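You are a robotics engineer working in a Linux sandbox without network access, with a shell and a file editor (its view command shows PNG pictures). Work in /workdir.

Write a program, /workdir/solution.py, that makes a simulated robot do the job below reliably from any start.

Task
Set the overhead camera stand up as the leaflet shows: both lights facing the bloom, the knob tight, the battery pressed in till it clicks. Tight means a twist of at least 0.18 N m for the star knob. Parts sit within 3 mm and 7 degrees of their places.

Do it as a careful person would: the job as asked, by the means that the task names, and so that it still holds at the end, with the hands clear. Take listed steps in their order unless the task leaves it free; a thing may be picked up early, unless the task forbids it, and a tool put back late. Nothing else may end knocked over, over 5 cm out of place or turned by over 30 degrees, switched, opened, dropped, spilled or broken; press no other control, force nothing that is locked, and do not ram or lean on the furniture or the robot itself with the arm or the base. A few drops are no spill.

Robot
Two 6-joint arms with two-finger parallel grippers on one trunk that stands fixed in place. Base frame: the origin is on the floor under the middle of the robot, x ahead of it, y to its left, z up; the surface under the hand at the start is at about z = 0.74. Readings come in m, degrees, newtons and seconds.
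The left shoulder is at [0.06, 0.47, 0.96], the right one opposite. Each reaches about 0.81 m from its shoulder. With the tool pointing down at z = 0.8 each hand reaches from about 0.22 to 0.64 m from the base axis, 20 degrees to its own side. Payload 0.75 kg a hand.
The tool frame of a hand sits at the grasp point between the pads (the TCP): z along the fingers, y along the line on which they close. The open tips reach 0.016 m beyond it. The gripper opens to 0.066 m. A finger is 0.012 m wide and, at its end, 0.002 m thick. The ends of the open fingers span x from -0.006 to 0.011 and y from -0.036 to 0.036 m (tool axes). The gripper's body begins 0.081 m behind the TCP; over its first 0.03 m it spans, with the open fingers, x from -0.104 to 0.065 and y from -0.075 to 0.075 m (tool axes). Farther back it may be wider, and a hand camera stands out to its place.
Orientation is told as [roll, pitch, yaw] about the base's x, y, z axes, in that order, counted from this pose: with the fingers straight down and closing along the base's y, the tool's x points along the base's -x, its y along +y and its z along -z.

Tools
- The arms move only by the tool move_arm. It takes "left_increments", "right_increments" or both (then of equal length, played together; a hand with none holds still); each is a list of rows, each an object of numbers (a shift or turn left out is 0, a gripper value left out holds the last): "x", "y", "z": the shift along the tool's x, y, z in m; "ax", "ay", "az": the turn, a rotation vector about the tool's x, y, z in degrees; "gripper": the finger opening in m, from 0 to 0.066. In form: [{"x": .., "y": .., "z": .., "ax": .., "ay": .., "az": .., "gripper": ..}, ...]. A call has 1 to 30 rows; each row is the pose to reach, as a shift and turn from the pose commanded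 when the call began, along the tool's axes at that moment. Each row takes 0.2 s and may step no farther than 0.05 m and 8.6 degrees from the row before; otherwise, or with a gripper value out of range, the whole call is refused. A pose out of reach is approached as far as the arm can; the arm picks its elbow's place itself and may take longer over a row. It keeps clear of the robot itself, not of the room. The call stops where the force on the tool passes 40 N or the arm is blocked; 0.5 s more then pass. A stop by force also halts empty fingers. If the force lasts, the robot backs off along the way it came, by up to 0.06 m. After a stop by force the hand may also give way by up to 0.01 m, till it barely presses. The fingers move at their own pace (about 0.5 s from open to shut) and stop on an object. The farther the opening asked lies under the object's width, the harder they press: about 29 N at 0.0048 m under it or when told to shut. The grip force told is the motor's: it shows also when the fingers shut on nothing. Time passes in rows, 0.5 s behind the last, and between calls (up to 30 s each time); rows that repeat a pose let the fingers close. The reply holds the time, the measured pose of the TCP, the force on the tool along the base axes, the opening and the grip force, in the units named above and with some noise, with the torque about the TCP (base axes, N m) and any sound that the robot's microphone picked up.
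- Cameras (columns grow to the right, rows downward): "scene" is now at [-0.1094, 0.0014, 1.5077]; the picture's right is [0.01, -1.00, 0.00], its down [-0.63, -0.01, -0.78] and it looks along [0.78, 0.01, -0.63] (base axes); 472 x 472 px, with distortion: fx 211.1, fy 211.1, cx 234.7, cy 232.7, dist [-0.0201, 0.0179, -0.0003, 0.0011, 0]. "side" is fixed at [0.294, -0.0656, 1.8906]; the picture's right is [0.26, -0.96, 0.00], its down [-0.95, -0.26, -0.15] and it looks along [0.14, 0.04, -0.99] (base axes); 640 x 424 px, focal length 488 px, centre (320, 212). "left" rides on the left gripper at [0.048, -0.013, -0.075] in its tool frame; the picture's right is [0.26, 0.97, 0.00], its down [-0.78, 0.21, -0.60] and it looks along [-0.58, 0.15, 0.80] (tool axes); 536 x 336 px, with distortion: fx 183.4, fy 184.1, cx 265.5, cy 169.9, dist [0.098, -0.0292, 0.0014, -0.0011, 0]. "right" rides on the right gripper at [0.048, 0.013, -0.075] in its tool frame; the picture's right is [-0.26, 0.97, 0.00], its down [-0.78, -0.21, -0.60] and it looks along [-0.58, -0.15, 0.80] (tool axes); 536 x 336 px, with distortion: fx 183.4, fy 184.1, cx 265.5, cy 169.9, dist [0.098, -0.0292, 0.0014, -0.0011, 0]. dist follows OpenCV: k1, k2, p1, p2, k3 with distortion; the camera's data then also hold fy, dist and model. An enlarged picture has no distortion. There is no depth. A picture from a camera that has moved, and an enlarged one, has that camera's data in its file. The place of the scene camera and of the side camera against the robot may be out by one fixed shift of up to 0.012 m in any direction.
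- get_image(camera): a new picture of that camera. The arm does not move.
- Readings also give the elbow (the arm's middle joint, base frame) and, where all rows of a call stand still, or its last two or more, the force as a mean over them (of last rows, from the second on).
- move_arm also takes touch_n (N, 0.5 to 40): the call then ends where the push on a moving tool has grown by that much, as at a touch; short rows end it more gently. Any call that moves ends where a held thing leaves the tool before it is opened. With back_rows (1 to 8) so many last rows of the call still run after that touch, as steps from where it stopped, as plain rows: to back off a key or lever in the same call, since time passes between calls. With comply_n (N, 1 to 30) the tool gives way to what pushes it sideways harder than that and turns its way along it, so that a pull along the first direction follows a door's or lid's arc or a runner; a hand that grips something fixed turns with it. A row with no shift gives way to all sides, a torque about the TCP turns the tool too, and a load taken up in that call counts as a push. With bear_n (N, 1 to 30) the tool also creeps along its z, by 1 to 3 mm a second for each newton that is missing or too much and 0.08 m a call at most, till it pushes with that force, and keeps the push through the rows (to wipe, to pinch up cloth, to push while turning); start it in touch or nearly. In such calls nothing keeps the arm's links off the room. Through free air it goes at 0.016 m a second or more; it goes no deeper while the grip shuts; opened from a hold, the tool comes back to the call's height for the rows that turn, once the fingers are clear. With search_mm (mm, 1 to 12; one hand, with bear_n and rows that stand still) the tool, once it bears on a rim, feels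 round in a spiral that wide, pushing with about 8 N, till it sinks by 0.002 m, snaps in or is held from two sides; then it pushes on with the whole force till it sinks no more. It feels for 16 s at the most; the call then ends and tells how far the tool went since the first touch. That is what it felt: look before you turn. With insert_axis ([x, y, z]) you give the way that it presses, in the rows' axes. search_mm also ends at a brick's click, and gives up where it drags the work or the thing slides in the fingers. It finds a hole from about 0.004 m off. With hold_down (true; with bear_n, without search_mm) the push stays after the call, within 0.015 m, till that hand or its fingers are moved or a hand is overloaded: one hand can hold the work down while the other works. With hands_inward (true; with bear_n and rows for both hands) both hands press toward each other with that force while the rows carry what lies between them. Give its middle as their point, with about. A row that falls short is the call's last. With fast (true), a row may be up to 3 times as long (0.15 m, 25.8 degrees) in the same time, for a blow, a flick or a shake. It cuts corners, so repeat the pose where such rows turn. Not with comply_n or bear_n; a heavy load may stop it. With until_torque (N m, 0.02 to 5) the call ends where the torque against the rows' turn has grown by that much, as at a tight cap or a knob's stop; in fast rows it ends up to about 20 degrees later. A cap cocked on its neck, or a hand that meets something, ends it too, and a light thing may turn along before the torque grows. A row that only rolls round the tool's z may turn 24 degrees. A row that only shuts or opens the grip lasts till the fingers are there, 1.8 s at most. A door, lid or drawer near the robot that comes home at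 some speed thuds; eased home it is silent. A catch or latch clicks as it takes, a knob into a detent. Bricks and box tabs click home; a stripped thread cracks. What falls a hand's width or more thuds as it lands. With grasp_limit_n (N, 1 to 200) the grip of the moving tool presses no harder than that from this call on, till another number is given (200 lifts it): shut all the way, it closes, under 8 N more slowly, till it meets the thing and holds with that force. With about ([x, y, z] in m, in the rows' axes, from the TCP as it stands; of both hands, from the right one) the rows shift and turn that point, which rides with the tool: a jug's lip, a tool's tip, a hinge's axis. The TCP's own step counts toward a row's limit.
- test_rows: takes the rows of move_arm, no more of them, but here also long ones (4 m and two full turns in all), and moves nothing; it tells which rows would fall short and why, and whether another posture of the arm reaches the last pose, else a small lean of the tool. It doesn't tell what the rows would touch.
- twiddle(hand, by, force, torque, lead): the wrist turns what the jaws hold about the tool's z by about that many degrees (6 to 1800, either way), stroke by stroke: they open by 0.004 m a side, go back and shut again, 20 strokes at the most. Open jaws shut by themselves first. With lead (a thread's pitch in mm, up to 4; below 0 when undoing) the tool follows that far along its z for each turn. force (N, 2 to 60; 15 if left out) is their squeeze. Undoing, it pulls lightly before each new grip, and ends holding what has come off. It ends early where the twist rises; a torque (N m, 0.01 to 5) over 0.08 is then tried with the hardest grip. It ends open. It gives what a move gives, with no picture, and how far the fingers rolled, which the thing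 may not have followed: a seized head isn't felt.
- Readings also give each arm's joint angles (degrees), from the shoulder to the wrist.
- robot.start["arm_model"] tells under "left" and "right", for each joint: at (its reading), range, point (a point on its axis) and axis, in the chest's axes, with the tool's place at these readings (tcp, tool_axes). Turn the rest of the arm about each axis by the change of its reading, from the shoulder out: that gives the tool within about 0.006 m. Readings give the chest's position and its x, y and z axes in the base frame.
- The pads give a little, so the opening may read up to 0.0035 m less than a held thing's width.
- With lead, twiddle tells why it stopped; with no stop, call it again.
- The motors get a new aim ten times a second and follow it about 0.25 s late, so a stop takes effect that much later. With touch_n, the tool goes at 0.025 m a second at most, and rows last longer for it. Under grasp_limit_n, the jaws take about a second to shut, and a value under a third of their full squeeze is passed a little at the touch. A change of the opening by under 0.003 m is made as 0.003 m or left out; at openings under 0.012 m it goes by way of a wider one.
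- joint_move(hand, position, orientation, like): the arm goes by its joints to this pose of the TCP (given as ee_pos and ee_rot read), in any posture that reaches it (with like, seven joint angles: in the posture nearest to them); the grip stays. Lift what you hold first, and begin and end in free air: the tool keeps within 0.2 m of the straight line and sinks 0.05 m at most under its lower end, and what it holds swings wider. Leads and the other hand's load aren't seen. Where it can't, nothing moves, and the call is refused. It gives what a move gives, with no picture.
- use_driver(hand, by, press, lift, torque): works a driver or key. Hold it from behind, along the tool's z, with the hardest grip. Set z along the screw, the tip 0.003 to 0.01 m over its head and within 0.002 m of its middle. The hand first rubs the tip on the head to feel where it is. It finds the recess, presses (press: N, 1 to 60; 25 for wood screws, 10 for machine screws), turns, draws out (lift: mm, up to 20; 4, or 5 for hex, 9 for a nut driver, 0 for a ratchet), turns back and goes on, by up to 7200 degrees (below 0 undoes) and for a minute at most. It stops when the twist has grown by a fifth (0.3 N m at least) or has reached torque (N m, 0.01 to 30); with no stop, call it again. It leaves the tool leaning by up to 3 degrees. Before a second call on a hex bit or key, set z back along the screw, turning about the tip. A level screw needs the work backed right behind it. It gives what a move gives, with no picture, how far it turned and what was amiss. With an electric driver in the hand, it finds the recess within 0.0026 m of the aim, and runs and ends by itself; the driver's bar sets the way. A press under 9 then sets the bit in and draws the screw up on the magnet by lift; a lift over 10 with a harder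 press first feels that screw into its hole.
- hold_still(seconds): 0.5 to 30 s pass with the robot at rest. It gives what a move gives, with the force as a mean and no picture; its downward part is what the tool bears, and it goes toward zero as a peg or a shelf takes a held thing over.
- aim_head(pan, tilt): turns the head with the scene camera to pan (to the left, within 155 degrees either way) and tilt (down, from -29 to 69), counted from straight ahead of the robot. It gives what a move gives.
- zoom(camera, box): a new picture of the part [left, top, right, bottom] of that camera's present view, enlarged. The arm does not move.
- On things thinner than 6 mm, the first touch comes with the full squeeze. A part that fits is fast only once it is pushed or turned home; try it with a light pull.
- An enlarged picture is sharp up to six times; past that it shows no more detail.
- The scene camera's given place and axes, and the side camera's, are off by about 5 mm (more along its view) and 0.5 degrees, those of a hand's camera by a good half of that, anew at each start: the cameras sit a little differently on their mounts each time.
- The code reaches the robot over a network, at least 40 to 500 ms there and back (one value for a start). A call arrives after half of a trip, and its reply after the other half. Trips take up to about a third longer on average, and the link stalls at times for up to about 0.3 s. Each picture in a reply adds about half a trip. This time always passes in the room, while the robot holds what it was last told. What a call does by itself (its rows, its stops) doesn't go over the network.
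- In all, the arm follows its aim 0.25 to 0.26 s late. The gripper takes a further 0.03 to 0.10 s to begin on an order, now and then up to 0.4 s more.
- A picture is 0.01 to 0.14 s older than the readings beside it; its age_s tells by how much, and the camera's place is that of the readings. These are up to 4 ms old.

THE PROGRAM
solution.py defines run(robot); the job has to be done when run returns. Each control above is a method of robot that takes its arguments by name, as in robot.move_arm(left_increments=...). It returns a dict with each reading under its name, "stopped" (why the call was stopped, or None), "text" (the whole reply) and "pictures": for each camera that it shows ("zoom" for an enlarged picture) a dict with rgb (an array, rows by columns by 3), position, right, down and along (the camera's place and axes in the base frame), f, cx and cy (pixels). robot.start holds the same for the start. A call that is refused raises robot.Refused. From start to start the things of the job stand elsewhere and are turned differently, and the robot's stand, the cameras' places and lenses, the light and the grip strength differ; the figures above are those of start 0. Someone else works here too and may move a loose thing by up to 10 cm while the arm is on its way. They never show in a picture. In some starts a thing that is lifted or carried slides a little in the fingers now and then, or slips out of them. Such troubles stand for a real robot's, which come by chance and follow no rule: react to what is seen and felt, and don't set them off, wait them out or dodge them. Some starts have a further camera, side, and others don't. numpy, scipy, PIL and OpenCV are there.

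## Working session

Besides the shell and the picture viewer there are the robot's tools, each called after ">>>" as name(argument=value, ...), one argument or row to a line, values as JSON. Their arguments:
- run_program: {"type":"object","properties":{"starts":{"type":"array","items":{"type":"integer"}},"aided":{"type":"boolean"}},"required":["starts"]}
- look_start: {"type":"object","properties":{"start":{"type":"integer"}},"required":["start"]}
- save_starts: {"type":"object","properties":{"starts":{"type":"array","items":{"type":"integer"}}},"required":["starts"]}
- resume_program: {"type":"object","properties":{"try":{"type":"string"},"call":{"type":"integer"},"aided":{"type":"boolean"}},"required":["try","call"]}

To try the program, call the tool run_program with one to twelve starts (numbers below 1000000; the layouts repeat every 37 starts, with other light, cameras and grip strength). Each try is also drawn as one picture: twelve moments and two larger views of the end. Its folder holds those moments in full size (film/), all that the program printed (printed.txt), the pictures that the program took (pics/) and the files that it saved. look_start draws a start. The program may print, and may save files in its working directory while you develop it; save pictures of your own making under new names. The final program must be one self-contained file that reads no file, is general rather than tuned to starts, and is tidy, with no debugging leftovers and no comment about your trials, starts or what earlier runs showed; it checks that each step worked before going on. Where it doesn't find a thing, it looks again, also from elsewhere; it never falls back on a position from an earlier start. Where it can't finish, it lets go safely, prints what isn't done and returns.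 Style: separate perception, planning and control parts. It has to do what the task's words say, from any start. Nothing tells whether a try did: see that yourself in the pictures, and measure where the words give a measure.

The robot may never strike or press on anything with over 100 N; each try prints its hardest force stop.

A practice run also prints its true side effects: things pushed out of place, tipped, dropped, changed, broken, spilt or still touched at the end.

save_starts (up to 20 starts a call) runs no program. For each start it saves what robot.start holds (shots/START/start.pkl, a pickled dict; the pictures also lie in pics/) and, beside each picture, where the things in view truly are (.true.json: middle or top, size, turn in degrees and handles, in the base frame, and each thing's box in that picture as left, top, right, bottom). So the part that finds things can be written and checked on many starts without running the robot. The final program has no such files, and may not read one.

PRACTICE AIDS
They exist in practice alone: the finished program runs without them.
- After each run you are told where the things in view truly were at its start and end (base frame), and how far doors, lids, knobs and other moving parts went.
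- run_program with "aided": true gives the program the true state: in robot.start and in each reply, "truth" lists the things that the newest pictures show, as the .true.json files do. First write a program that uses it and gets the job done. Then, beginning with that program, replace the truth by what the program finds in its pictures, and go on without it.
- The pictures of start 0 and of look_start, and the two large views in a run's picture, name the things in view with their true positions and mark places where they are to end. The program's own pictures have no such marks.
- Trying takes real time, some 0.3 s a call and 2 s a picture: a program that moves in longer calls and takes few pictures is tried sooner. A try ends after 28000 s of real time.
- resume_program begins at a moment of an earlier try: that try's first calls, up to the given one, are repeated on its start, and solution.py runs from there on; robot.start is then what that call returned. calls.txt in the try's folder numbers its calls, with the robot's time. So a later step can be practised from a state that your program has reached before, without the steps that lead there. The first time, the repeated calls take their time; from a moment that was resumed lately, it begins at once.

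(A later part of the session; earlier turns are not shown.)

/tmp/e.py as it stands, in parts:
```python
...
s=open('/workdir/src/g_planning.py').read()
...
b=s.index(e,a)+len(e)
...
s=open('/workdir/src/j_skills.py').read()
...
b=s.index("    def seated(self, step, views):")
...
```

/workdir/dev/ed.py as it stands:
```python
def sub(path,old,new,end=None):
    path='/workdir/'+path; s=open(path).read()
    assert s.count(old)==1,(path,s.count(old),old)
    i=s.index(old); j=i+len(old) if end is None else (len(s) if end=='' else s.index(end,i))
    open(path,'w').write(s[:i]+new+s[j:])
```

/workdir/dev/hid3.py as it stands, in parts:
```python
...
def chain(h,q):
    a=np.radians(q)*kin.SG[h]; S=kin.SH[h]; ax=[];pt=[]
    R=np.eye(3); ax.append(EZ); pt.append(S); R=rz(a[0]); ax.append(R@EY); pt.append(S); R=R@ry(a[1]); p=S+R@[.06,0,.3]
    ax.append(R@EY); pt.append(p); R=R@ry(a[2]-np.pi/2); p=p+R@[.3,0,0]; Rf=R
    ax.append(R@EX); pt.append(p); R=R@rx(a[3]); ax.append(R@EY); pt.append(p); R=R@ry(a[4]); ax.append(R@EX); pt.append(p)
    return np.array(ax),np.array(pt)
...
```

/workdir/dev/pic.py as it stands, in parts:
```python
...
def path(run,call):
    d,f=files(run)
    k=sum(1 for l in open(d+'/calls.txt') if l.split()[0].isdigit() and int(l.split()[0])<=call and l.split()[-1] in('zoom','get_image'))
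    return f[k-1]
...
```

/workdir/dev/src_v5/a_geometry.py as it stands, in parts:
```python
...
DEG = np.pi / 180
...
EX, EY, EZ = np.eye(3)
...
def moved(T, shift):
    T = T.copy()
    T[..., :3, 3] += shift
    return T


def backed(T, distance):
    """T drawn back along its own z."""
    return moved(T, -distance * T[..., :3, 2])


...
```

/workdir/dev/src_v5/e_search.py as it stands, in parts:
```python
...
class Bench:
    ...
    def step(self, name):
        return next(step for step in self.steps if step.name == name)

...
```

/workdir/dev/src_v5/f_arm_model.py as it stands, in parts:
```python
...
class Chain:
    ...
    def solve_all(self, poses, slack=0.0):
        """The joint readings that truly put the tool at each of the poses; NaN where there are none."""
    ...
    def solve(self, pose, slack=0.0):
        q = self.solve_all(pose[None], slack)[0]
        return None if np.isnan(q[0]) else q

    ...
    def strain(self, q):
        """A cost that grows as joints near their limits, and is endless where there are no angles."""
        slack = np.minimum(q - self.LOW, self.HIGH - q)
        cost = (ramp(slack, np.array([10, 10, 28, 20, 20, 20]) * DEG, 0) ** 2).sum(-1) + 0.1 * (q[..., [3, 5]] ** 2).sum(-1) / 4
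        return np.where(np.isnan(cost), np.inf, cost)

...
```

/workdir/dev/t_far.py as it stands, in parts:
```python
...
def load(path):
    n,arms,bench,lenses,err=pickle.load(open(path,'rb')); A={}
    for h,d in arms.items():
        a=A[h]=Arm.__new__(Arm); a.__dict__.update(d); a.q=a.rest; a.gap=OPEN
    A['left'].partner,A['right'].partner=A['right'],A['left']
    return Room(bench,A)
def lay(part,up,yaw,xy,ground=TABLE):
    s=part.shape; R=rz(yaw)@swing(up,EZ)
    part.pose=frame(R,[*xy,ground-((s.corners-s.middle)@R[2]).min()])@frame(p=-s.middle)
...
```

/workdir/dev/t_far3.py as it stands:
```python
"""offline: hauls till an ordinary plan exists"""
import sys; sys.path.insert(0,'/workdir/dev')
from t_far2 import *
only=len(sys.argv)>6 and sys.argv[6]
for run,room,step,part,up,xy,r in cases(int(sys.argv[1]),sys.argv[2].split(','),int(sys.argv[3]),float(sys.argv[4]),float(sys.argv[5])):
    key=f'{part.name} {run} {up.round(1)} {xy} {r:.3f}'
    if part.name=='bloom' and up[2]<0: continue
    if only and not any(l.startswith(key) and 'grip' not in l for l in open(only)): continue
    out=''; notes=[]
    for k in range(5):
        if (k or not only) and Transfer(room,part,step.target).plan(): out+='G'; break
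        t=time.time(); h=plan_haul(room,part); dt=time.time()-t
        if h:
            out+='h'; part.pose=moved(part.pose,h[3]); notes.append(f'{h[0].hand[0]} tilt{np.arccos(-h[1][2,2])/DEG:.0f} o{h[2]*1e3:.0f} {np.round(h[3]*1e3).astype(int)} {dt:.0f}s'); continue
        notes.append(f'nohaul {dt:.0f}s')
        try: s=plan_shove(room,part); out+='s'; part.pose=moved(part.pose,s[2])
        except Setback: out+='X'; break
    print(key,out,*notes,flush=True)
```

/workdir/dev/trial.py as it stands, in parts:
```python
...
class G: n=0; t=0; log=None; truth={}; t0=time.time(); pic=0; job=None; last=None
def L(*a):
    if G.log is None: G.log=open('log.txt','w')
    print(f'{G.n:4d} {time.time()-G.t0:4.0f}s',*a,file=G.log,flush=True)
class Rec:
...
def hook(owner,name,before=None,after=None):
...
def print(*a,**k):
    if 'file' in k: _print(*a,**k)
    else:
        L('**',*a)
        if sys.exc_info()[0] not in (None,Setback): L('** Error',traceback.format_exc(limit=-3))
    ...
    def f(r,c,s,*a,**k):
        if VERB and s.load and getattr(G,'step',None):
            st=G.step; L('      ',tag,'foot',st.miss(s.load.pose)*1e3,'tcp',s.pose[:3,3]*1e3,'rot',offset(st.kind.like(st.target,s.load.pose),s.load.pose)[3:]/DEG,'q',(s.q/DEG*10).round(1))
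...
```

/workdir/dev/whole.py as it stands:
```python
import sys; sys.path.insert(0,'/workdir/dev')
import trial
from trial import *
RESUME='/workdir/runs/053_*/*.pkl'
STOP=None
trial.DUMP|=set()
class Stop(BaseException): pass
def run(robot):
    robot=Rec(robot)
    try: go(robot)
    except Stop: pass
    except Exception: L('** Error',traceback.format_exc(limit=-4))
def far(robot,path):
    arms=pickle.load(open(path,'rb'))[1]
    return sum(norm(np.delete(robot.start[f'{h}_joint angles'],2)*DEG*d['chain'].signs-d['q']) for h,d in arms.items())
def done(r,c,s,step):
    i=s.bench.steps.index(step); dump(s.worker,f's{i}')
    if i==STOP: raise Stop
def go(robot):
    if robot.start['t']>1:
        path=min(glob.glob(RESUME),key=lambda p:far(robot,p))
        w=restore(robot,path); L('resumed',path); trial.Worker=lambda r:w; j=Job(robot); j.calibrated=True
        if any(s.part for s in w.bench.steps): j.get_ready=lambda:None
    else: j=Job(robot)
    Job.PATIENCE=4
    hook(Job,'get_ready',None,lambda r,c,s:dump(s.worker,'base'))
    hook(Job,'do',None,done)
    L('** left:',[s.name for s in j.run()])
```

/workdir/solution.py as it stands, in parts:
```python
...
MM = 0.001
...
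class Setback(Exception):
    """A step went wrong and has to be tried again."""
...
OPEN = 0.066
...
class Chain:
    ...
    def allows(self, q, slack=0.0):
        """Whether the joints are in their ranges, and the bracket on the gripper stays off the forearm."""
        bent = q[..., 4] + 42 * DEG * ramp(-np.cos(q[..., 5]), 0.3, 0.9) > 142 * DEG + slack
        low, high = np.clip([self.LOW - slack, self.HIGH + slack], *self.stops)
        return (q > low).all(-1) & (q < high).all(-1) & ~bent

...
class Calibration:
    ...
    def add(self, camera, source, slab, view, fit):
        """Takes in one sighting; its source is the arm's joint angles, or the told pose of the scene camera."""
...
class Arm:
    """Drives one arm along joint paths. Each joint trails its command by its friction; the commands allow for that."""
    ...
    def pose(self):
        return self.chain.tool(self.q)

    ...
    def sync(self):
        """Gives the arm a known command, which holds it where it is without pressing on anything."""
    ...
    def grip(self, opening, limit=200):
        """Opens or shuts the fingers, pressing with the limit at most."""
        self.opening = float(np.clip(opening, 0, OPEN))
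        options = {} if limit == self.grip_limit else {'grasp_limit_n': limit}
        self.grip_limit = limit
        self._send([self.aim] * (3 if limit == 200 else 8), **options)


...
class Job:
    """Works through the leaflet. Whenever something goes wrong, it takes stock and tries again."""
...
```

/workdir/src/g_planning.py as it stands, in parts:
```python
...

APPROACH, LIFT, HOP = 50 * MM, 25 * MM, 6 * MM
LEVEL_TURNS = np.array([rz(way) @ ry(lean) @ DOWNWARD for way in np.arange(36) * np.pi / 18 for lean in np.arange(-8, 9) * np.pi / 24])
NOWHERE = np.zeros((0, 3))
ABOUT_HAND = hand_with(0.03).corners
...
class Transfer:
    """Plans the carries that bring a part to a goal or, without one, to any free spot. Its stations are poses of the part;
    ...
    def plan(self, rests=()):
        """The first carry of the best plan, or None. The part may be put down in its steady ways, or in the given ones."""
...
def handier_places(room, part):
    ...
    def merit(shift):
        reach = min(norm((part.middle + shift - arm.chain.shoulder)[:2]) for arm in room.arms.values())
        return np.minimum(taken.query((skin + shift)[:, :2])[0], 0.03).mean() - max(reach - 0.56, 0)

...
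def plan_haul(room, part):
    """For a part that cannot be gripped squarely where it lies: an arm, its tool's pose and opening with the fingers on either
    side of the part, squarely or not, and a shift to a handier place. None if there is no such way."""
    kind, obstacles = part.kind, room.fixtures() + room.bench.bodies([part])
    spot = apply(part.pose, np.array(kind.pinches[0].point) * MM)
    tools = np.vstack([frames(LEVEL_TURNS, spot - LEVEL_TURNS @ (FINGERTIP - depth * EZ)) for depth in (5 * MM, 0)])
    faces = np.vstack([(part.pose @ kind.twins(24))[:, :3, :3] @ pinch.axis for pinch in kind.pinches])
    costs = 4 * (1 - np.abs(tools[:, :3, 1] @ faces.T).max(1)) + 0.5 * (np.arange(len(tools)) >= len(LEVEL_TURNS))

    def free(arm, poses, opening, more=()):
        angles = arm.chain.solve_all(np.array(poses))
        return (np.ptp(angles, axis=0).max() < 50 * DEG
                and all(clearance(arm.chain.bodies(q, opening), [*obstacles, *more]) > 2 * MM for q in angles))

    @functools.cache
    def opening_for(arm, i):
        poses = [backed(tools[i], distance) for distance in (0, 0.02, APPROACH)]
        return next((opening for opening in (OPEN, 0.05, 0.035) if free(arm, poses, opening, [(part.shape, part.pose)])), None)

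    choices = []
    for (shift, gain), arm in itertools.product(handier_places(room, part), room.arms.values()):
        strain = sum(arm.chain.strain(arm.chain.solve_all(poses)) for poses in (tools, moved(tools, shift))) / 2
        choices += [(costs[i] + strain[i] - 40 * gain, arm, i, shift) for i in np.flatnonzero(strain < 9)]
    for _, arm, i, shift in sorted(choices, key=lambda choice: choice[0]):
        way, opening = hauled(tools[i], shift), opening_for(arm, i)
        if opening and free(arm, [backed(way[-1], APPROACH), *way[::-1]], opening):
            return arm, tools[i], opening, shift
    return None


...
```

```bash
cd /workdir; python3 - <<'E'
import sys; sys.path.insert(0,'dev')
from ed import sub
sub('src/g_planning.py','for lean in np.arange(-8, 9) * np.pi / 24])','for lean in np.arange(-15, 16) * 4 * DEG])')
sub('src/g_planning.py','''        angles = arm.chain.solve_all(np.array(poses))
        return (np.ptp''','''        angles = arm.chain.solve_all(np.array(poses), 4 * DEG)
        return (np.ptp''')
sub('src/g_planning.py','arm.chain.strain(arm.chain.solve_all(poses)) for poses in (tools, moved(tools, shift))) / 2','arm.chain.strain(arm.chain.solve_all(poses, 4 * DEG)) for poses in (tools, moved(tools, shift))) / 2')
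sub('src/g_planning.py','[backed(way[-1], APPROACH), *way[::-1]]','[backed(way[-1], 0.02), *way[::-1]]')
E
cat > /tmp/d2.py <<'E'
import sys; sys.path.insert(0,'/workdir/dev')
from t_far import *
room=load(f'runs/078_start{sys.argv[1]}/s6.pkl'); b=room.bench; w=b['counterweight']
for yaw in range(0,180,15):
    lay(w,EY,yaw*DEG,(0.623,0.013)); out=''; notes=[]
    for k in range(5):
        if Transfer(room,w,b.step('counterweight').target).plan(): out+='G'; break
        t=time.time(); h=plan_haul(room,w)
        if not h: out+='X'; break
        out+='h'; w.pose=moved(w.pose,h[3]); notes.append(f'{h[0].hand[0]} tilt{np.arccos(-h[1][2,2])/DEG:.0f} q{(h[0].chain.solve(h[1],.1)/DEG).round()} {np.round(h[3]*1e3).astype(int)} {time.time()-t:.0f}s')
    print(yaw,out,*notes,flush=True)
E
export OMP_NUM_THREADS=1 OPENBLAS_NUM_THREADS=1
python3 /tmp/d2.py 353 > /tmp/e3.txt 2>&1 &
timeout 300 python3 dev/t_far3.py 1 counterweight,counterweight,knob,camera,battery,microphone 180 0.58 0.77 /tmp/c1.txt 2>&1 | grep -v ^knob | cut -c1-170; wait; cat /tmp/e3.txt; sed -n '/^def find_slabs/,/^def /p' src/e_search.py
```

```text
counterweight 361 [0. 1. 0.] [0.66 0.03] 0.745 X nohaul 0s
counterweight 361 [0. 0. 1.] [0.79 0.42] 0.731 hG l tilt56 o66 [-85  85   0] 1s
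camera 369 [-0. -0. -1.] [ 0.54 -0.04] 0.647 hG l tilt56 o66 [  0 120   0] 5s
battery 353 [0. 1. 0.] [0.72 0.08] 0.764 X nohaul 0s
counterweight 363 [0. 1. 0.] [0.46 0.  ] 0.615 hG l tilt40 o66 [  0 160 -10] 11s
counterweight 356 [0. 1. 0.] [ 0.66 -0.05] 0.733 hG r tilt60 o66 [-57 -57   0] 1s
camera 368 [1. 0. 0.] [ 0.45 -0.02] 0.598 hG l tilt40 o66 [-31 116 -10] 1s
counterweight 363 [0. 1. 0.] [0.68 0.03] 0.759 X nohaul 0s
counterweight 363 [0. 1. 0.] [ 0.77 -0.31] 0.731 hG r tilt56 o66 [ -80 -139    0] 0s
camera 353 [0. 1. 0.] [ 0.55 -0.04] 0.646 hG r tilt52 o66 [  0 -80   0] 2s
battery 368 [-0. -0. -1.] [0.76 0.15] 0.769 X nohaul 0s
microphone 353 [0. 1. 0.] [0.42 0.01] 0.582 X nohaul 29s
battery 353 [0. 1. 0.] [0.78 0.24] 0.757 X nohaul 0s
camera 353 [0. 1. 0.] [ 0.62 -0.07] 0.689 hG r tilt32 o66 [-40 -69   0] 1s
counterweight 368 [0. 1. 0.] [0.74 0.21] 0.726 hG l tilt52 o66 [-41 155   0] 1s
battery 356 [0. 1. 0.] [0.78 0.44] 0.722 hG l tilt56 o66 [-139  -80    0] 1s
battery 363 [0. 0. 1.] [ 0.65 -0.01] 0.745 X nohaul 1s
counterweight 363 [0. 1. 0.] [ 0.75 -0.32] 0.709 hG r tilt44 o66 [ -80 -139    0] 0s
battery 363 [-0. -0. -1.] [0.78 0.27] 0.744 X nohaul 0s
0 hG l tilt44 q[ -32.   69.   41.  -36.   34. -132.] [-60 104   0] 1s
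15 G
30 G
45 G
60 G
75 G
90 hG l tilt44 q[ -32.   69.   41.  -36.   34. -132.] [-60 104   0] 1s
105 hG l tilt44 q[ -32.   69.   41.  -36.   34. -132.] [-60 104   0] 1s
120 hG l tilt44 q[ -32.   69.   41.  -36.   34. -132.] [-60 104   0] 1s
135 hG l tilt44 q[ -32.   69.   41.  -36.   34. -132.] [-60 104   0] 1s
150 hG l tilt44 q[ -32.   69.   41.  -36.   34. -132.] [-60 104   0] 1s
165 hG l tilt60 q[ -34.   64.   61. -109.   14.  113.] [-85  85   0] 1s
def find_slabs(view, bench):
    """Finds the base, which is greyer than all around it, and the two boards, which are lighter; says if it found all."""
    palette = view.palette
    view = copy.copy(view)
    view.doubt = 0
    taken = []
    for name, slab in bench.slabs.items():
        top = slab.shape.solids[0].corners.max(0)
        layer = 0.4 * palette['plate'] if name == 'base' else palette.tones[..., 2] * palette['wood']
        poses = [pose @ frame(rz(half_turn)) for pose in Overhead(view, layer, TABLE + top[2]).rectangles(2 * top[:2], 6)
                 for half_turn in (0, np.pi) if 0.2 < pose[0, 3] < 0.7]
        if riders := bench.riders(slab):
            poses = [slab.pose] + [pose for pose in poses if pose[:3, 0] @ slab.pose[:3, 0] > 0.7]
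        for pose in poses:
            covers = [(rider.shape, pose @ inv(slab.pose) @ rider.pose) for rider in riders]
            fit, = fit_edges([view], [Fit(slab.shape, pose, ON_TABLE)], covers, (5, 2.5, 1.5))
            taken.append((fit.support + 0.05 * (pose is slab.pose), name, flat(fit.pose)))
    found = {}
    for support, name, pose in sorted(taken, key=lambda entry: -entry[0]):
        if name not in found and support > 0.35 and all(norm(pose[:2, 3] - other[:2, 3]) > 0.17 for other in found.values()):
            found[name] = pose
    for name, pose in found.items():
        if bench[name].pose is None or not bench[name].kind.same(pose, bench[name].pose, 2.5 * MM, 1 * DEG):
            bench.shift(bench[name], pose)
    return len(found) == len(SLABS)


class Evidence:
    """How well poses of one shape agree with the colours in some views; what other things explain counts for nothing."""

    PIXEL = 1.2 * MM
    FAINT = ('steel', 'mirror')

    def __init__(self, views, thing, near, bench, others=(), covers=()):
        self.shape, self.views, self.bench, self.layers = thing.shape, views, bench, []
        self.bare = [~hidden_by(covers, view.eye, apply(thing.pose if covers else np.eye(4), thing.shape.skin)) for view in views]
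        self.colours, self.index = np.unique(thing.shape.skin_colours, return_inverse=True)
        for view in views:
            pixel = norm(near - view.eye) / view.f
            known = view.silhouette(others) | bench.foreign(view)
            layers = [np.where(known, -0.1, self._layer(view, colour, pixel)).astype(np.float32) for colour in self.colours]
            size = tuple(np.maximum(view.size * min(pixel / self.PIXEL, 1), 8).astype(int).tolist())
            layers = [cv2.resize(layer, size, interpolation=cv2.INTER_AREA) for layer in layers]
            self.layers.append(np.pad(layers, ((0, 0), (1, 1), (1, 1)), constant_values=-0.1))

    def _layer(self, view, colour, pixel):
        palette, base = view.palette, self.bench['base']
        layer = palette['steel' if colour in self.FAINT else colour]
        if colour == 'led':
            dots = ramp(cv2.morphologyEx(palette.tones[..., 1], cv2.MORPH_BLACKHAT, disc(3.5 * MM / pixel)), 0.1, 0.2)
            layer = cv2.morphologyEx((layer * dots).astype(np.float32), cv2.MORPH_CLOSE, disc(3.5 * MM / pixel))
            return 2 * cv2.dilate(layer, disc(1.5 * MM / pixel)) - 1
        if colour in ('blue', 'brass'):
            layer = layer * (1 - 0.8 * bulk(layer, 0.036 / pixel))
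        if colour in self.FAINT + ('white', 'dark'):
            plate = view.silhouette([(base.shape, base.pose)])
            if plate.any():
                contrast = palette.tones[..., 2] - np.median(palette.tones[..., 2][plate])
                layer = layer * np.where(plate, ramp(-contrast if colour == 'dark' else contrast, 0.25, 0.55), 1)
        return {'steel': 2 * layer - 0.6, 'mirror': 0.5 * layer - 0.05}.get(colour, 2 * layer - 1)

    def scores(self, poses, stride=1):
        """About 1 where the whole shape lies on its own colours, and about -1 where none of it does."""
        shape, total = self.shape, 0
        normals, index = shape.skin_normals[::stride], self.index[::stride]
        points = apply_all(poses, shape.skin[::stride])
        below = np.maximum(TABLE + BOARD_HEIGHT - 2 * MM - points[..., 2:], 0)
        for view, layers, bare in zip(self.views, self.layers, self.bare):
            sight = view.eye - apply_all(poses, shape.middle[None])
            towards = unit((sight @ poses[:, :3, :3])[:, 0])
            weights = np.maximum(towards @ normals.T, 0) * shape.exposure[(towards @ SIGHT_LINES.T).argmax(1), ::stride]
            weights *= bare[::stride]
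            low = (below[..., 0] > 0) & (weights > 0)
            weights[low] *= self.bench.ground((points + below * sight / sight[..., 2:])[low]) < TABLE + BOARD_HEIGHT
            size = np.array(layers.shape[:0:-1]) - 2
            pixels = np.clip((view.project(points) + 0.5) * (size / view.size) + 1, 0, size + 1).astype(int)
            total = total + (weights * layers[index, pixels[..., 1], pixels[..., 0]]).sum(1)
        return total * 4 / len(index) / len(self.views)

    def merit(self, fit):
        """How well both the colours and the edges bear out a fit; above 0 for a likely one."""
        shown = np.sqrt(min(fit.count / len(self.views) / max(0.4 * len(self.shape.edge_points), 50), 1))
        return self.scores(fit.pose[None])[0] + fit.support * shown - 0.4

    def peaks(self, count):
        """The pixels of the first view around which the shape's colours are thickest, and the shape's point for them."""
        shares = np.bincount(self.index) * np.where(np.isin(self.colours, self.FAINT), 1e-3, 1)
        layer = cv2.GaussianBlur(np.maximum(self.layers[0][shares > 0.25 * shares.max()].max(0), 0), (0, 0), 5)
        peaks = []
        while len(peaks) < count and layer.max() > 0.1:
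            row, column = np.unravel_index(layer.argmax(), layer.shape)
            peaks.append((column - 0.5, row - 0.5))
            cv2.circle(layer, (int(column), int(row)), int(max(0.4 * self.shape.radius, 0.02) / self.PIXEL), 0, -1)
        heart = np.average(self.shape.skin, 0, (shares > 0.25 * shares.max())[self.index])
        return np.reshape(peaks, (-1, 2)) * self.views[0].size / (np.array(layer.shape[::-1]) - 2), heart


def climb(score, poses, pivot, shifts, turns, rounds, children, finest):
```

```bash
cd /workdir; python3 - <<'E'
import sys; sys.path.insert(0,'dev')
from ed import sub
sub('src/g_planning.py','''    def free(arm, poses, opening, more=()):
        angles = arm.chain.solve_all(np.array(poses), 4 * DEG)
''','''    def strain(arm, poses):
        angles = arm.chain.solve_all(poses, 2 * DEG)
        return arm.chain.strain(angles) + 3 * ~arm.chain.allows(angles)

    def free(arm, poses, opening, more=()):
        angles = arm.chain.solve_all(np.array(poses), 2 * DEG)
''')
sub('src/g_planning.py','''        strain = sum(arm.chain.strain(arm.chain.solve_all(poses, 4 * DEG)) for poses in (tools, moved(tools, shift))) / 2
        choices += [(costs[i] + strain[i] - 40 * gain, arm, i, shift) for i in np.flatnonzero(strain < 9)]
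''','''        totals = costs + (strain(arm, tools) + strain(arm, moved(tools, shift))) / 2 - 40 * gain
        choices += [(totals[i], arm, i, shift) for i in np.flatnonzero(np.isfinite(totals))]
''')
sub('src/g_planning.py','max(reach - 0.56, 0)','max(reach - EASY_REACH, 0)')
sub('src/g_planning.py','''APPROACH, LIFT, HOP = 50 * MM, 25 * MM, 6 * MM
''','''APPROACH, LIFT, HOP = 50 * MM, 25 * MM, 6 * MM
EASY_REACH = 0.56       # how far from its shoulder a hand can come at a part from nearly any side
''')
E
cat >> dev/trial.py <<'E'
def _ph(r,c,room,part):
    L('** haul',part.name,part.middle*1e3,f'up {part.pose[2,:3]}',r and f'{r[0].hand} tilt {np.arccos(-r[1][2,2])/DEG:.0f} open {r[2]*1e3:.0f} shift {r[3]*1e3}',f'{G.dt:.1f}s')
hook(globals(),'plan_haul',None,_ph)
def force_hauls():
    global EASY_REACH
    EASY_REACH=0.40; f=Job.blockers; seen=set()
    def g(s,part,goal,keep_off):
        r=f(s,part,goal,keep_off)
        if r[1] and part not in seen and goal is not None:
            seen.add(part)
            if plan_haul(s.room,part): return [],None
        return r
    Job.blockers=g
def force_drops(names,seed):
    rng=np.random.default_rng(seed); f=Arm._move; seen=set()
    def g(s,rows,**o):
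        if s.load and s.load.name in names and s.load not in seen and 'glide' in [x.name for x in traceback.extract_stack()] and len(rows)>9:
            seen.add(s.load); n=int(rng.integers(4,min(11,len(rows)-2))); rows=[dict(r) for r in rows[:n+2]]
            for r in rows[n-1:]: r['gripper']=min(OPEN,s.gap+0.012)
            L('** DROP',s.load.name,'row',n); f(s,rows,**o); s.aim=s.q; s.sync(); s.grip(0)
            raise Setback('imitated slip')
        return f(s,rows,**o)
    Arm._move=g
E
cat > dev/drops.py <<'E'
import sys,os; sys.path.insert(0,'/workdir/dev')
exec(open('/workdir/dev/whole.py').read())
S=int(os.getcwd().split('start')[-1]) if 'start' in os.getcwd() else 0
if S==391: STOP=6
elif S in (390,392): trial.force_hauls()
else: trial.force_drops(('knob','counterweight','camera','battery','microphone','plinth'),S)
E
export OMP_NUM_THREADS=1 OPENBLAS_NUM_THREADS=1; python3 /tmp/d2.py 353; cp dev/drops.py solution.py; python3 -c "import solution"
```

```text
0 hG l tilt48 q[-32.  68.  44. -45.  30.  56.] [-31 116   0] 1s
15 G
30 G
45 G
60 G
75 G
90 hG l tilt48 q[-32.  68.  44. -45.  30.  56.] [-31 116   0] 1s
105 hG l tilt44 q[ -35.   66.   47.  -26.   26. -150.] [  0 120   0] 1s
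120 hG l tilt60 q[ -34.   64.   61. -109.   14.  113.] [-85  85   0] 1s
135 hG l tilt60 q[ -34.   64.   61. -109.   14.  113.] [-85  85   0] 1s
150 hG l tilt60 q[ -34.   64.   61. -109.   14.  113.] [-85  85   0] 1s
165 hG l tilt44 q[ -35.   66.   47.  -26.   26. -150.] [  0 120   0] 1s
```

>>> run_program(
  starts=[391,390,392,389,388,385],
  aided=true,
)

```text
start 391: the program ran to its end; ended at 1183 s after 606 calls; force stops 0; side effects: none; picture: runs/082_start391/film.png
truly, at the start (base frame, m): camera stand base middle [0.566, -0.016, 0.762], turned -64.0 degrees; turntable plinth middle [0.411, 0.22, 0.768], turned -83.0 degrees; sample bloom middle [0.402, 0.305, 0.769], turned -83.0 degrees; mini panel light middle [0.451, -0.317, 0.766], turned 95.0 degrees; mini panel light middle [0.55, -0.524, 0.748], turned 49.0 degrees; square column middle [0.586, 0.276, 0.845], turned -83.0 degrees; boom arm middle [0.49, 0.386, 0.772], turned -83.0 degrees; counterweight middle [0.587, 0.216, 0.768], turned 92.0 degrees; cube camera middle [0.367, -0.268, 0.765], turned -2.0 degrees; microphone middle [0.353, -0.334, 0.75], turned -161.0 degrees; star knob middle [0.462, 0.441, 0.753], turned -160.0 degrees; camera battery middle [0.466, -0.379, 0.765], turned 2.0 degrees; stand parts board middle [0.502, 0.306, 0.764], turned -83.0 degrees; camera gear board middle [0.515, -0.331, 0.753], turned -88.0 degrees
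truly, at the end (base frame, m): camera stand base middle [0.388, -0.016, 0.761], turned 0.0 degrees; turntable plinth middle [0.389, -0.057, 0.759], turned -149.0 degrees; sample bloom middle [0.388, -0.057, 0.78], turned -55.0 degrees; mini panel light middle [0.483, -0.056, 0.799], turned -180.0 degrees; mini panel light middle [0.293, -0.057, 0.797], turned 0.0 degrees; square column middle [0.387, 0.048, 0.836], turned -91.0 degrees; boom arm middle [0.386, 0.02, 0.913], turned -1.0 degrees; counterweight middle [0.587, 0.215, 0.768], turned 93.0 degrees; cube camera middle [0.367, -0.268, 0.765], turned -2.0 degrees; microphone middle [0.353, -0.334, 0.75], turned -161.0 degrees; star knob middle [0.386, 0.047, 0.924], turned -51.0 degrees; camera battery middle [0.466, -0.379, 0.765], turned 2.0 degrees; stand parts board middle [0.502, 0.306, 0.764], turned -83.0 degrees

start 390: the program ran to its end; ended at 1851 s after 985 calls; force stops 0; side effects: none; picture: runs/082_start390/film.png
truly, at the start (base frame, m): camera stand base middle [0.54, -0.001, 0.762], turned 34.0 degrees; turntable plinth middle [0.402, 0.28, 0.768], turned -95.0 degrees; sample bloom middle [0.409, 0.365, 0.769], turned -95.0 degrees; mini panel light middle [0.479, -0.409, 0.766], turned 88.0 degrees; mini panel light middle [0.395, -0.232, 0.772], turned 136.0 degrees; square column middle [0.584, 0.301, 0.845], turned -95.0 degrees; boom arm middle [0.477, 0.478, 0.77], turned -120.0 degrees; counterweight middle [0.674, 0.315, 0.757], turned -89.0 degrees; cube camera middle [0.565, -0.427, 0.765], turned -22.0 degrees; microphone middle [0.356, -0.335, 0.75], turned -176.0 degrees; star knob middle [0.498, 0.244, 0.771], turned -40.0 degrees; camera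 battery middle [0.45, -0.304, 0.765], turned -111.0 degrees; camera gear board middle [0.521, -0.296, 0.753], turned -91.0 degrees; stand parts board middle [0.508, 0.347, 0.764], turned -95.0 degrees
truly, at the end (base frame, m): camera stand base middle [0.399, 0.007, 0.762], turned -6.0 degrees; turntable plinth middle [0.395, -0.033, 0.76], turned -70.0 degrees; sample bloom middle [0.395, -0.032, 0.781], turned -126.0 degrees; mini panel light middle [0.3, -0.022, 0.799], turned -7.0 degrees; mini panel light middle [0.488, -0.044, 0.799], turned 173.0 degrees; square column middle [0.406, 0.07, 0.837], turned -7.0 degrees; boom arm middle [0.403, 0.043, 0.914], turned -8.0 degrees; counterweight middle [0.414, 0.125, 0.923], turned 32.0 degrees; cube camera middle [0.391, -0.034, 0.92], turned -8.0 degrees; microphone middle [0.399, 0.018, 0.931], turned 73.0 degrees; star knob middle [0.406, 0.07, 0.925], turned 2.0 degrees; camera battery middle [0.391, -0.035, 0.943], turned 171.0 degrees

start 392: the program ran to its end; ended at 2013 s after 1066 calls; force stops 0; side effects: none; picture: runs/082_start392/film.png
truly, at the start (base frame, m): camera stand base middle [0.505, -0.02, 0.762], turned 3.0 degrees; turntable plinth middle [0.349, 0.22, 0.768], turned -96.0 degrees; sample bloom middle [0.358, 0.304, 0.769], turned -96.0 degrees; mini panel light middle [0.525, -0.29, 0.791], turned -90.0 degrees; mini panel light middle [0.523, -0.493, 0.748], turned -156.0 degrees; square column middle [0.532, 0.234, 0.845], turned -96.0 degrees; boom arm middle [0.439, 0.404, 0.772], turned 60.0 degrees; counterweight middle [0.599, 0.169, 0.759], turned -48.0 degrees; cube camera middle [0.424, -0.514, 0.763], turned -100.0 degrees; microphone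 middle [0.336, -0.49, 0.75], turned -102.0 degrees; star knob middle [0.418, 0.299, 0.771], turned 101.0 degrees; camera battery middle [0.279, -0.295, 0.747], turned 19.0 degrees; camera gear board middle [0.455, -0.35, 0.753], turned -90.0 degrees; stand parts board middle [0.457, 0.283, 0.764], turned -96.0 degrees
truly, at the end (base frame, m): camera stand base middle [0.366, -0.015, 0.762], turned -9.0 degrees; turntable plinth middle [0.36, -0.055, 0.76], turned -167.0 degrees; sample bloom middle [0.36, -0.054, 0.781], turned 141.0 degrees; mini panel light middle [0.453, -0.07, 0.799], turned 171.0 degrees; mini panel light middle [0.265, -0.041, 0.799], turned -9.0 degrees; square column middle [0.375, 0.048, 0.837], turned -9.0 degrees; boom arm middle [0.371, 0.021, 0.914], turned -9.0 degrees; counterweight middle [0.384, 0.103, 0.922], turned -62.0 degrees; cube camera middle [0.358, -0.057, 0.92], turned 171.0 degrees; microphone middle [0.367, -0.004, 0.931], turned 76.0 degrees; star knob middle [0.375, 0.048, 0.925], turned -178.0 degrees; camera battery middle [0.358, -0.057, 0.943], turned -8.0 degrees

start 389: the program ran to its end; ended at 1521 s after 778 calls; force stops 0; side effects: rig camera on the floor; picture: runs/082_start389/film.png
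truly, at the start (base frame, m): camera stand base middle [0.471, 0.102, 0.762], turned 18.0 degrees; turntable plinth middle [0.355, 0.315, 0.768], turned -90.0 degrees; sample bloom middle [0.355, 0.4, 0.769], turned -90.0 degrees; mini panel light middle [0.548, -0.147, 0.791], turned -89.0 degrees; mini panel light middle [0.48, -0.4, 0.748], turned -48.0 degrees; square column middle [0.535, 0.35, 0.845], turned -90.0 degrees; boom arm middle [0.452, 0.47, 0.772], turned -90.0 degrees; counterweight middle [0.478, 0.535, 0.75], turned -81.0 degrees; cube camera middle [0.306, -0.164, 0.763], turned 84.0 degrees; microphone middle [0.365, -0.42, 0.75], turned -165.0 degrees; star knob middle [0.413, 0.537, 0.753], turned 57.0 degrees; camera battery middle [0.388, -0.231, 0.765], turned 45.0 degrees; camera gear board middle [0.479, -0.208, 0.753], turned -89.0 degrees; stand parts board middle [0.455, 0.39, 0.764], turned -90.0 degrees
truly, at the end (base frame, m): camera stand base middle [0.372, 0.004, 0.762], turned -13.0 degrees; turntable plinth middle [0.363, -0.035, 0.76], turned -165.0 degrees; sample bloom middle [0.362, -0.035, 0.781], turned -28.0 degrees; mini panel light middle [0.456, -0.057, 0.799], turned 166.0 degrees; mini panel light middle [0.27, -0.013, 0.799], turned -14.0 degrees; square column middle [0.388, 0.068, 0.837], turned -13.0 degrees; boom arm middle [0.381, 0.042, 0.914], turned -13.0 degrees; counterweight middle [0.401, 0.124, 0.921], turned -156.0 degrees; cube camera middle [0.011, -0.359, 0.018], turned 106.0 degrees; microphone middle [0.365, -0.42, 0.75], turned -165.0 degrees; star knob middle [0.388, 0.068, 0.925], turned -3.0 degrees; camera battery middle [0.382, -0.259, 0.765], turned 48.0 degrees

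start 388: the program ran to its end; ended at 2485 s after 1143 calls; force stops 0; side effects: none; picture: runs/082_start388/film.png
truly, at the start (base frame, m): camera stand base middle [0.442, 0.006, 0.762], turned -102.0 degrees; turntable plinth middle [0.303, 0.228, 0.768], turned -88.0 degrees; sample bloom middle [0.3, 0.313, 0.769], turned -88.0 degrees; mini panel light middle [0.484, -0.452, 0.748], turned -151.0 degrees; mini panel light middle [0.217, -0.208, 0.787], turned -134.0 degrees; square column middle [0.482, 0.269, 0.845], turned -88.0 degrees; boom arm middle [0.395, 0.386, 0.772], turned -88.0 degrees; counterweight middle [0.378, 0.231, 0.768], turned -88.0 degrees; cube camera middle [0.37, -0.278, 0.767], turned -80.0 degrees; microphone middle [0.381, -0.403, 0.777], turned -80.0 degrees; star knob middle [0.403, 0.29, 0.771], turned -72.0 degrees; camera battery middle [0.333, -0.5, 0.747], turned -85.0 degrees; camera gear board middle [0.443, -0.321, 0.753], turned -80.0 degrees; stand parts board middle [0.4, 0.306, 0.764], turned -88.0 degrees
truly, at the end (base frame, m): camera stand base middle [0.358, -0.015, 0.762], turned -11.0 degrees; turntable plinth middle [0.35, -0.053, 0.76], turned -89.0 degrees; sample bloom middle [0.35, -0.053, 0.781], turned 17.0 degrees; mini panel light middle [0.443, -0.072, 0.799], turned 169.0 degrees; mini panel light middle [0.257, -0.035, 0.799], turned -11.0 degrees; square column middle [0.371, 0.049, 0.837], turned -12.0 degrees; boom arm middle [0.364, 0.021, 0.914], turned -12.0 degrees; counterweight middle [0.382, 0.102, 0.922], turned 129.0 degrees; cube camera middle [0.348, -0.055, 0.92], turned -12.0 degrees; microphone middle [0.359, -0.003, 0.931], turned 107.0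 degrees; star knob middle [0.37, 0.048, 0.925], turned -3.0 degrees; camera battery middle [0.348, -0.055, 0.943], turned -11.0 degrees

start 385: the program ran to its end; ended at 2465 s after 1202 calls; force stops 0; side effects: none; picture: runs/082_start385/film.png
truly, at the start (base frame, m): camera stand base middle [0.443, 0.092, 0.762], turned 155.0 degrees; turntable plinth middle [0.305, 0.315, 0.768], turned -90.0 degrees; sample bloom middle [0.305, 0.4, 0.769], turned -90.0 degrees; mini panel light middle [0.488, -0.143, 0.791], turned -84.0 degrees; mini panel light middle [0.466, -0.388, 0.748], turned 0.0 degrees; square column middle [0.485, 0.35, 0.845], turned -90.0 degrees; boom arm middle [0.402, 0.47, 0.772], turned -90.0 degrees; counterweight middle [0.38, 0.315, 0.768], turned -90.0 degrees; cube camera middle [0.317, -0.396, 0.763], turned -139.0 degrees; microphone middle [0.47, -0.347, 0.751], turned -64.0 degrees; star knob middle [0.535, 0.284, 0.771], turned -110.0 degrees; camera battery middle [0.348, -0.136, 0.765], turned -116.0 degrees; camera gear board middle [0.424, -0.21, 0.753], turned -84.0 degrees; stand parts board middle [0.405, 0.39, 0.764], turned -90.0 degrees
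truly, at the end (base frame, m): camera stand base middle [0.362, 0.033, 0.762], turned -27.0 degrees; turntable plinth middle [0.344, -0.002, 0.76], turned -35.0 degrees; sample bloom middle [0.344, -0.002, 0.781], turned -34.0 degrees; mini panel light middle [0.429, -0.046, 0.799], turned 153.0 degrees; mini panel light middle [0.259, 0.04, 0.799], turned -27.0 degrees; square column middle [0.391, 0.09, 0.837], turned 63.0 degrees; boom arm middle [0.378, 0.064, 0.914], turned -27.0 degrees; counterweight middle [0.416, 0.139, 0.923], turned 160.0 degrees; cube camera middle [0.342, -0.005, 0.919], turned -27.0 degrees; microphone middle [0.366, 0.042, 0.93], turned 43.0 degrees; star knob middle [0.39, 0.089, 0.926], turned -4.0 degrees; camera battery middle [0.341, -0.005, 0.942], turned 152.0 degrees; stand parts board middle [0.405, 0.39, 0.764], turned -90.0 degrees
```

```bash
cd /workdir; cp dev/final_v5.py solution.py; for s in 390 392 389 388 385; do echo "== $s"; grep -h '\*\*' runs/082_start$s/log.txt | cut -c1-170 | grep -v touch; done; echo; grep -A4 '\*\* haul' runs/082_start39[02]/log.txt | grep -c FAIL
```

```text
== 390
 132  175s ** haul plinth [401.3 276.6 768.8] up [ 0. -0.  1.] None 0.1s
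 184  226s ** haul bloom [407.9 361.4 769.5] up [ 0. -0.  1.] None 0.1s
 235  283s ** Setback: the left hand cannot reach its goal.
 359  394s ** haul light [ 391.8 -235.4  771.3] up [-0.   0.8  0.6] None 0.1s
 407  434s ** haul light [ 473.9 -413.1  765. ] up [-1.  0.  0.] right tilt 0 open 66 shift [ -31.1 -115.9  -17. ] 0.4s
 407  435s ** haul light [ 473.9 -413.1  765. ] up [-1.  0.  0.] right tilt 0 open 66 shift [ -31.1 -115.9  -17. ] 0.4s
 477  495s ** haul column [583.6 296.7 845.2] up [ 0. -0.  1.] None 0.2s
 525  549s ** haul boom [476.  474.3 769.6] up [0.2 0.1 1. ] left tilt 32 open 66 shift [-80.  138.6   0.7] 1.0s
 525  550s ** haul boom [476.  474.3 769.6] up [0.2 0.1 1. ] left tilt 32 open 66 shift [-80.  138.6   0.7] 1.2s
 592  618s ** haul knob [495.7 239.5 772.4] up [0. 0. 1.] left tilt 20 open 66 shift [-103.9   60.    -0.7] 0.4s
 592  618s ** haul knob [495.7 239.5 772.4] up [0. 0. 1.] left tilt 20 open 66 shift [-103.9   60.    -0.7] 0.3s
 717  749s ** haul counterweight [672.9 310.4 756.8] up [-0.5  0.9  0. ] left tilt 24 open 66 shift [  0.  160.    1.2] 0.1s
 717  750s ** haul counterweight [672.9 310.4 756.8] up [-0.5  0.9  0. ] left tilt 24 open 66 shift [  0.  160.    1.2] 0.1s
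 785  818s ** haul camera [ 560.3 -432.1  763.8] up [-0.1  0.1  1. ] None 0.1s
 832  867s ** haul battery [ 446.3 -308.4  763.5] up [-0.  1.  0.] right tilt 20 open 66 shift [  -0.  -160.   -16.2] 2.4s
 832  870s ** haul battery [ 446.3 -308.4  763.5] up [-0.  1.  0.] right tilt 20 open 66 shift [  -0.  -160.   -16.2] 2.3s
 834  873s ** Setback: the battery is not where it was.
 904  945s ** haul microphone [ 351.3 -338.4  748.7] up [ 0.  1. -0.] None 0.1s
 973 1012s ** inspect light True
 982 1021s ** inspect light True
 985 1023s ** left: []
== 392
 128  166s ** haul plinth [347.1 219.3 768.9] up [0. 0. 1.] None 0.0s
 181  217s ** haul bloom [357.  303.5 770.7] up [-0. -0.  1.] None 0.1s
 243  279s ** haul light [ 521.  -292.3  791.5] up [-0.  0.  1.] None 0.1s
 296  341s ** haul light [ 517.4 -495.2  748.6] up [-1. -0. -0.] right tilt 4 open 66 shift [ -31.1 -115.9   -0.4] 5.4s
 296  346s ** haul light [ 517.4 -495.2  748.6] up [-1. -0. -0.] right tilt 4 open 66 shift [ -31.1 -115.9   -0.4] 4.9s
 395  431s ** haul column [530.5 233.2 846.3] up [-0.  0.  1.] None 0.1s
 463  495s ** haul boom [438.3 408.  772.2] up [-0.3 -0.1  1. ] left tilt 28 open 66 shift [  0.  120.   -0.7] 1.5s
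 463  496s ** haul boom [438.3 408.  772.2] up [-0.3 -0.1  1. ] left tilt 28 open 66 shift [  0.  120.   -0.7] 0.9s
 602  625s ** haul knob [416.2 299.  772.7] up [0. 0. 1.] left tilt 32 open 66 shift [-25.   43.3  -1.2] 0.3s
 602  625s ** haul knob [416.2 299.  772.7] up [0. 0. 1.] left tilt 32 open 66 shift [-25.   43.3  -1.2] 0.4s
 733  749s ** haul counterweight [598.2 167.5 760.8] up [ 0.6 -0.2  0.8] left tilt 24 open 66 shift [ 41.4 154.5  -1.8] 0.1s
 733  749s ** haul counterweight [598.2 167.5 760.8] up [ 0.6 -0.2  0.8] left tilt 24 open 66 shift [ 41.4 154.5  -1.8] 0.1s
 789  793s ** Setback: the counterweight is not in its place.
 811  809s ** inspect counterweight True
 818  816s ** haul camera [ 417.5 -515.7  763.3] up [0. 0. 1.] right tilt 28 open 66 shift [-103.9  -60.    -0.2] 0.3s
 818  817s ** haul camera [ 417.5 -515.7  763.3] up [0. 0. 1.] right tilt 28 open 66 shift [-103.9  -60.    -0.2] 0.3s
 839  836s ** Setback: the camera is not where it was.
 907  898s ** haul battery [ 274.5 -294.8  746.4] up [-0.  1.  0.] None 0.0s
 977  984s ** haul microphone [ 329.9 -490.8  750.2] up [ 0.5  0.8 -0. ] None 0.1s
1045 1048s ** inspect light True
1056 1059s ** inspect counterweight True
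1065 1067s ** inspect microphone True
1066 1069s ** left: []
== 389
 136  201s ** DROP plinth row 5
 139  203s ** Setback: imitated slip.
 469  551s ** DROP knob row 4
 472  553s ** Setback: imitated slip.
 634  738s ** DROP counterweight row 8
 637  740s ** Setback: imitated slip.
 708  799s ** DROP camera row 7
 711  801s ** Setback: imitated slip.
 731  815s ** Setback: the camera is not where it was.
 751  832s ** inspect camera False
 757  839s ** Setback: the camera is not where it was.
 777  856s ** Setback: the camera is not where it was.
 778  857s ** left: ['camera', 'battery', 'microphone']
== 388
 168  230s ** DROP plinth row 7
 171  232s ** Setback: imitated slip.
 659  750s ** DROP knob row 5
 662  752s ** Setback: imitated slip.
 799  895s ** DROP counterweight row 5
 802  897s ** Setback: imitated slip.
 875  970s ** DROP camera row 9
 878  972s ** Setback: imitated slip.
 953 1046s ** DROP battery row 9
 956 1048s ** Setback: imitated slip.
1052 1169s ** DROP microphone row 9
1055 1171s ** Setback: imitated slip.
1138 1253s ** inspect light True
1143 1257s ** left: []
== 385
 250  312s ** DROP plinth row 10
 253  315s ** Setback: imitated slip.
 390  446s ** Setback: a move of the left arm was refused.
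 561  643s ** Setback: the column did not come along.
 698  777s ** DROP knob row 6
 701  778s ** Setback: imitated slip.
 839  927s ** DROP counterweight row 9
 842  929s ** Setback: imitated slip.
 867  953s ** Setback: the counterweight is not where it was.
 945 1025s ** DROP camera row 8
 948 1027s ** Setback: imitated slip.
1025 1098s ** DROP battery row 8
1028 1099s ** Setback: imitated slip.
1107 1188s ** DROP microphone row 5
1110 1190s ** Setback: imitated slip.
1201 1273s ** left: []

0
```

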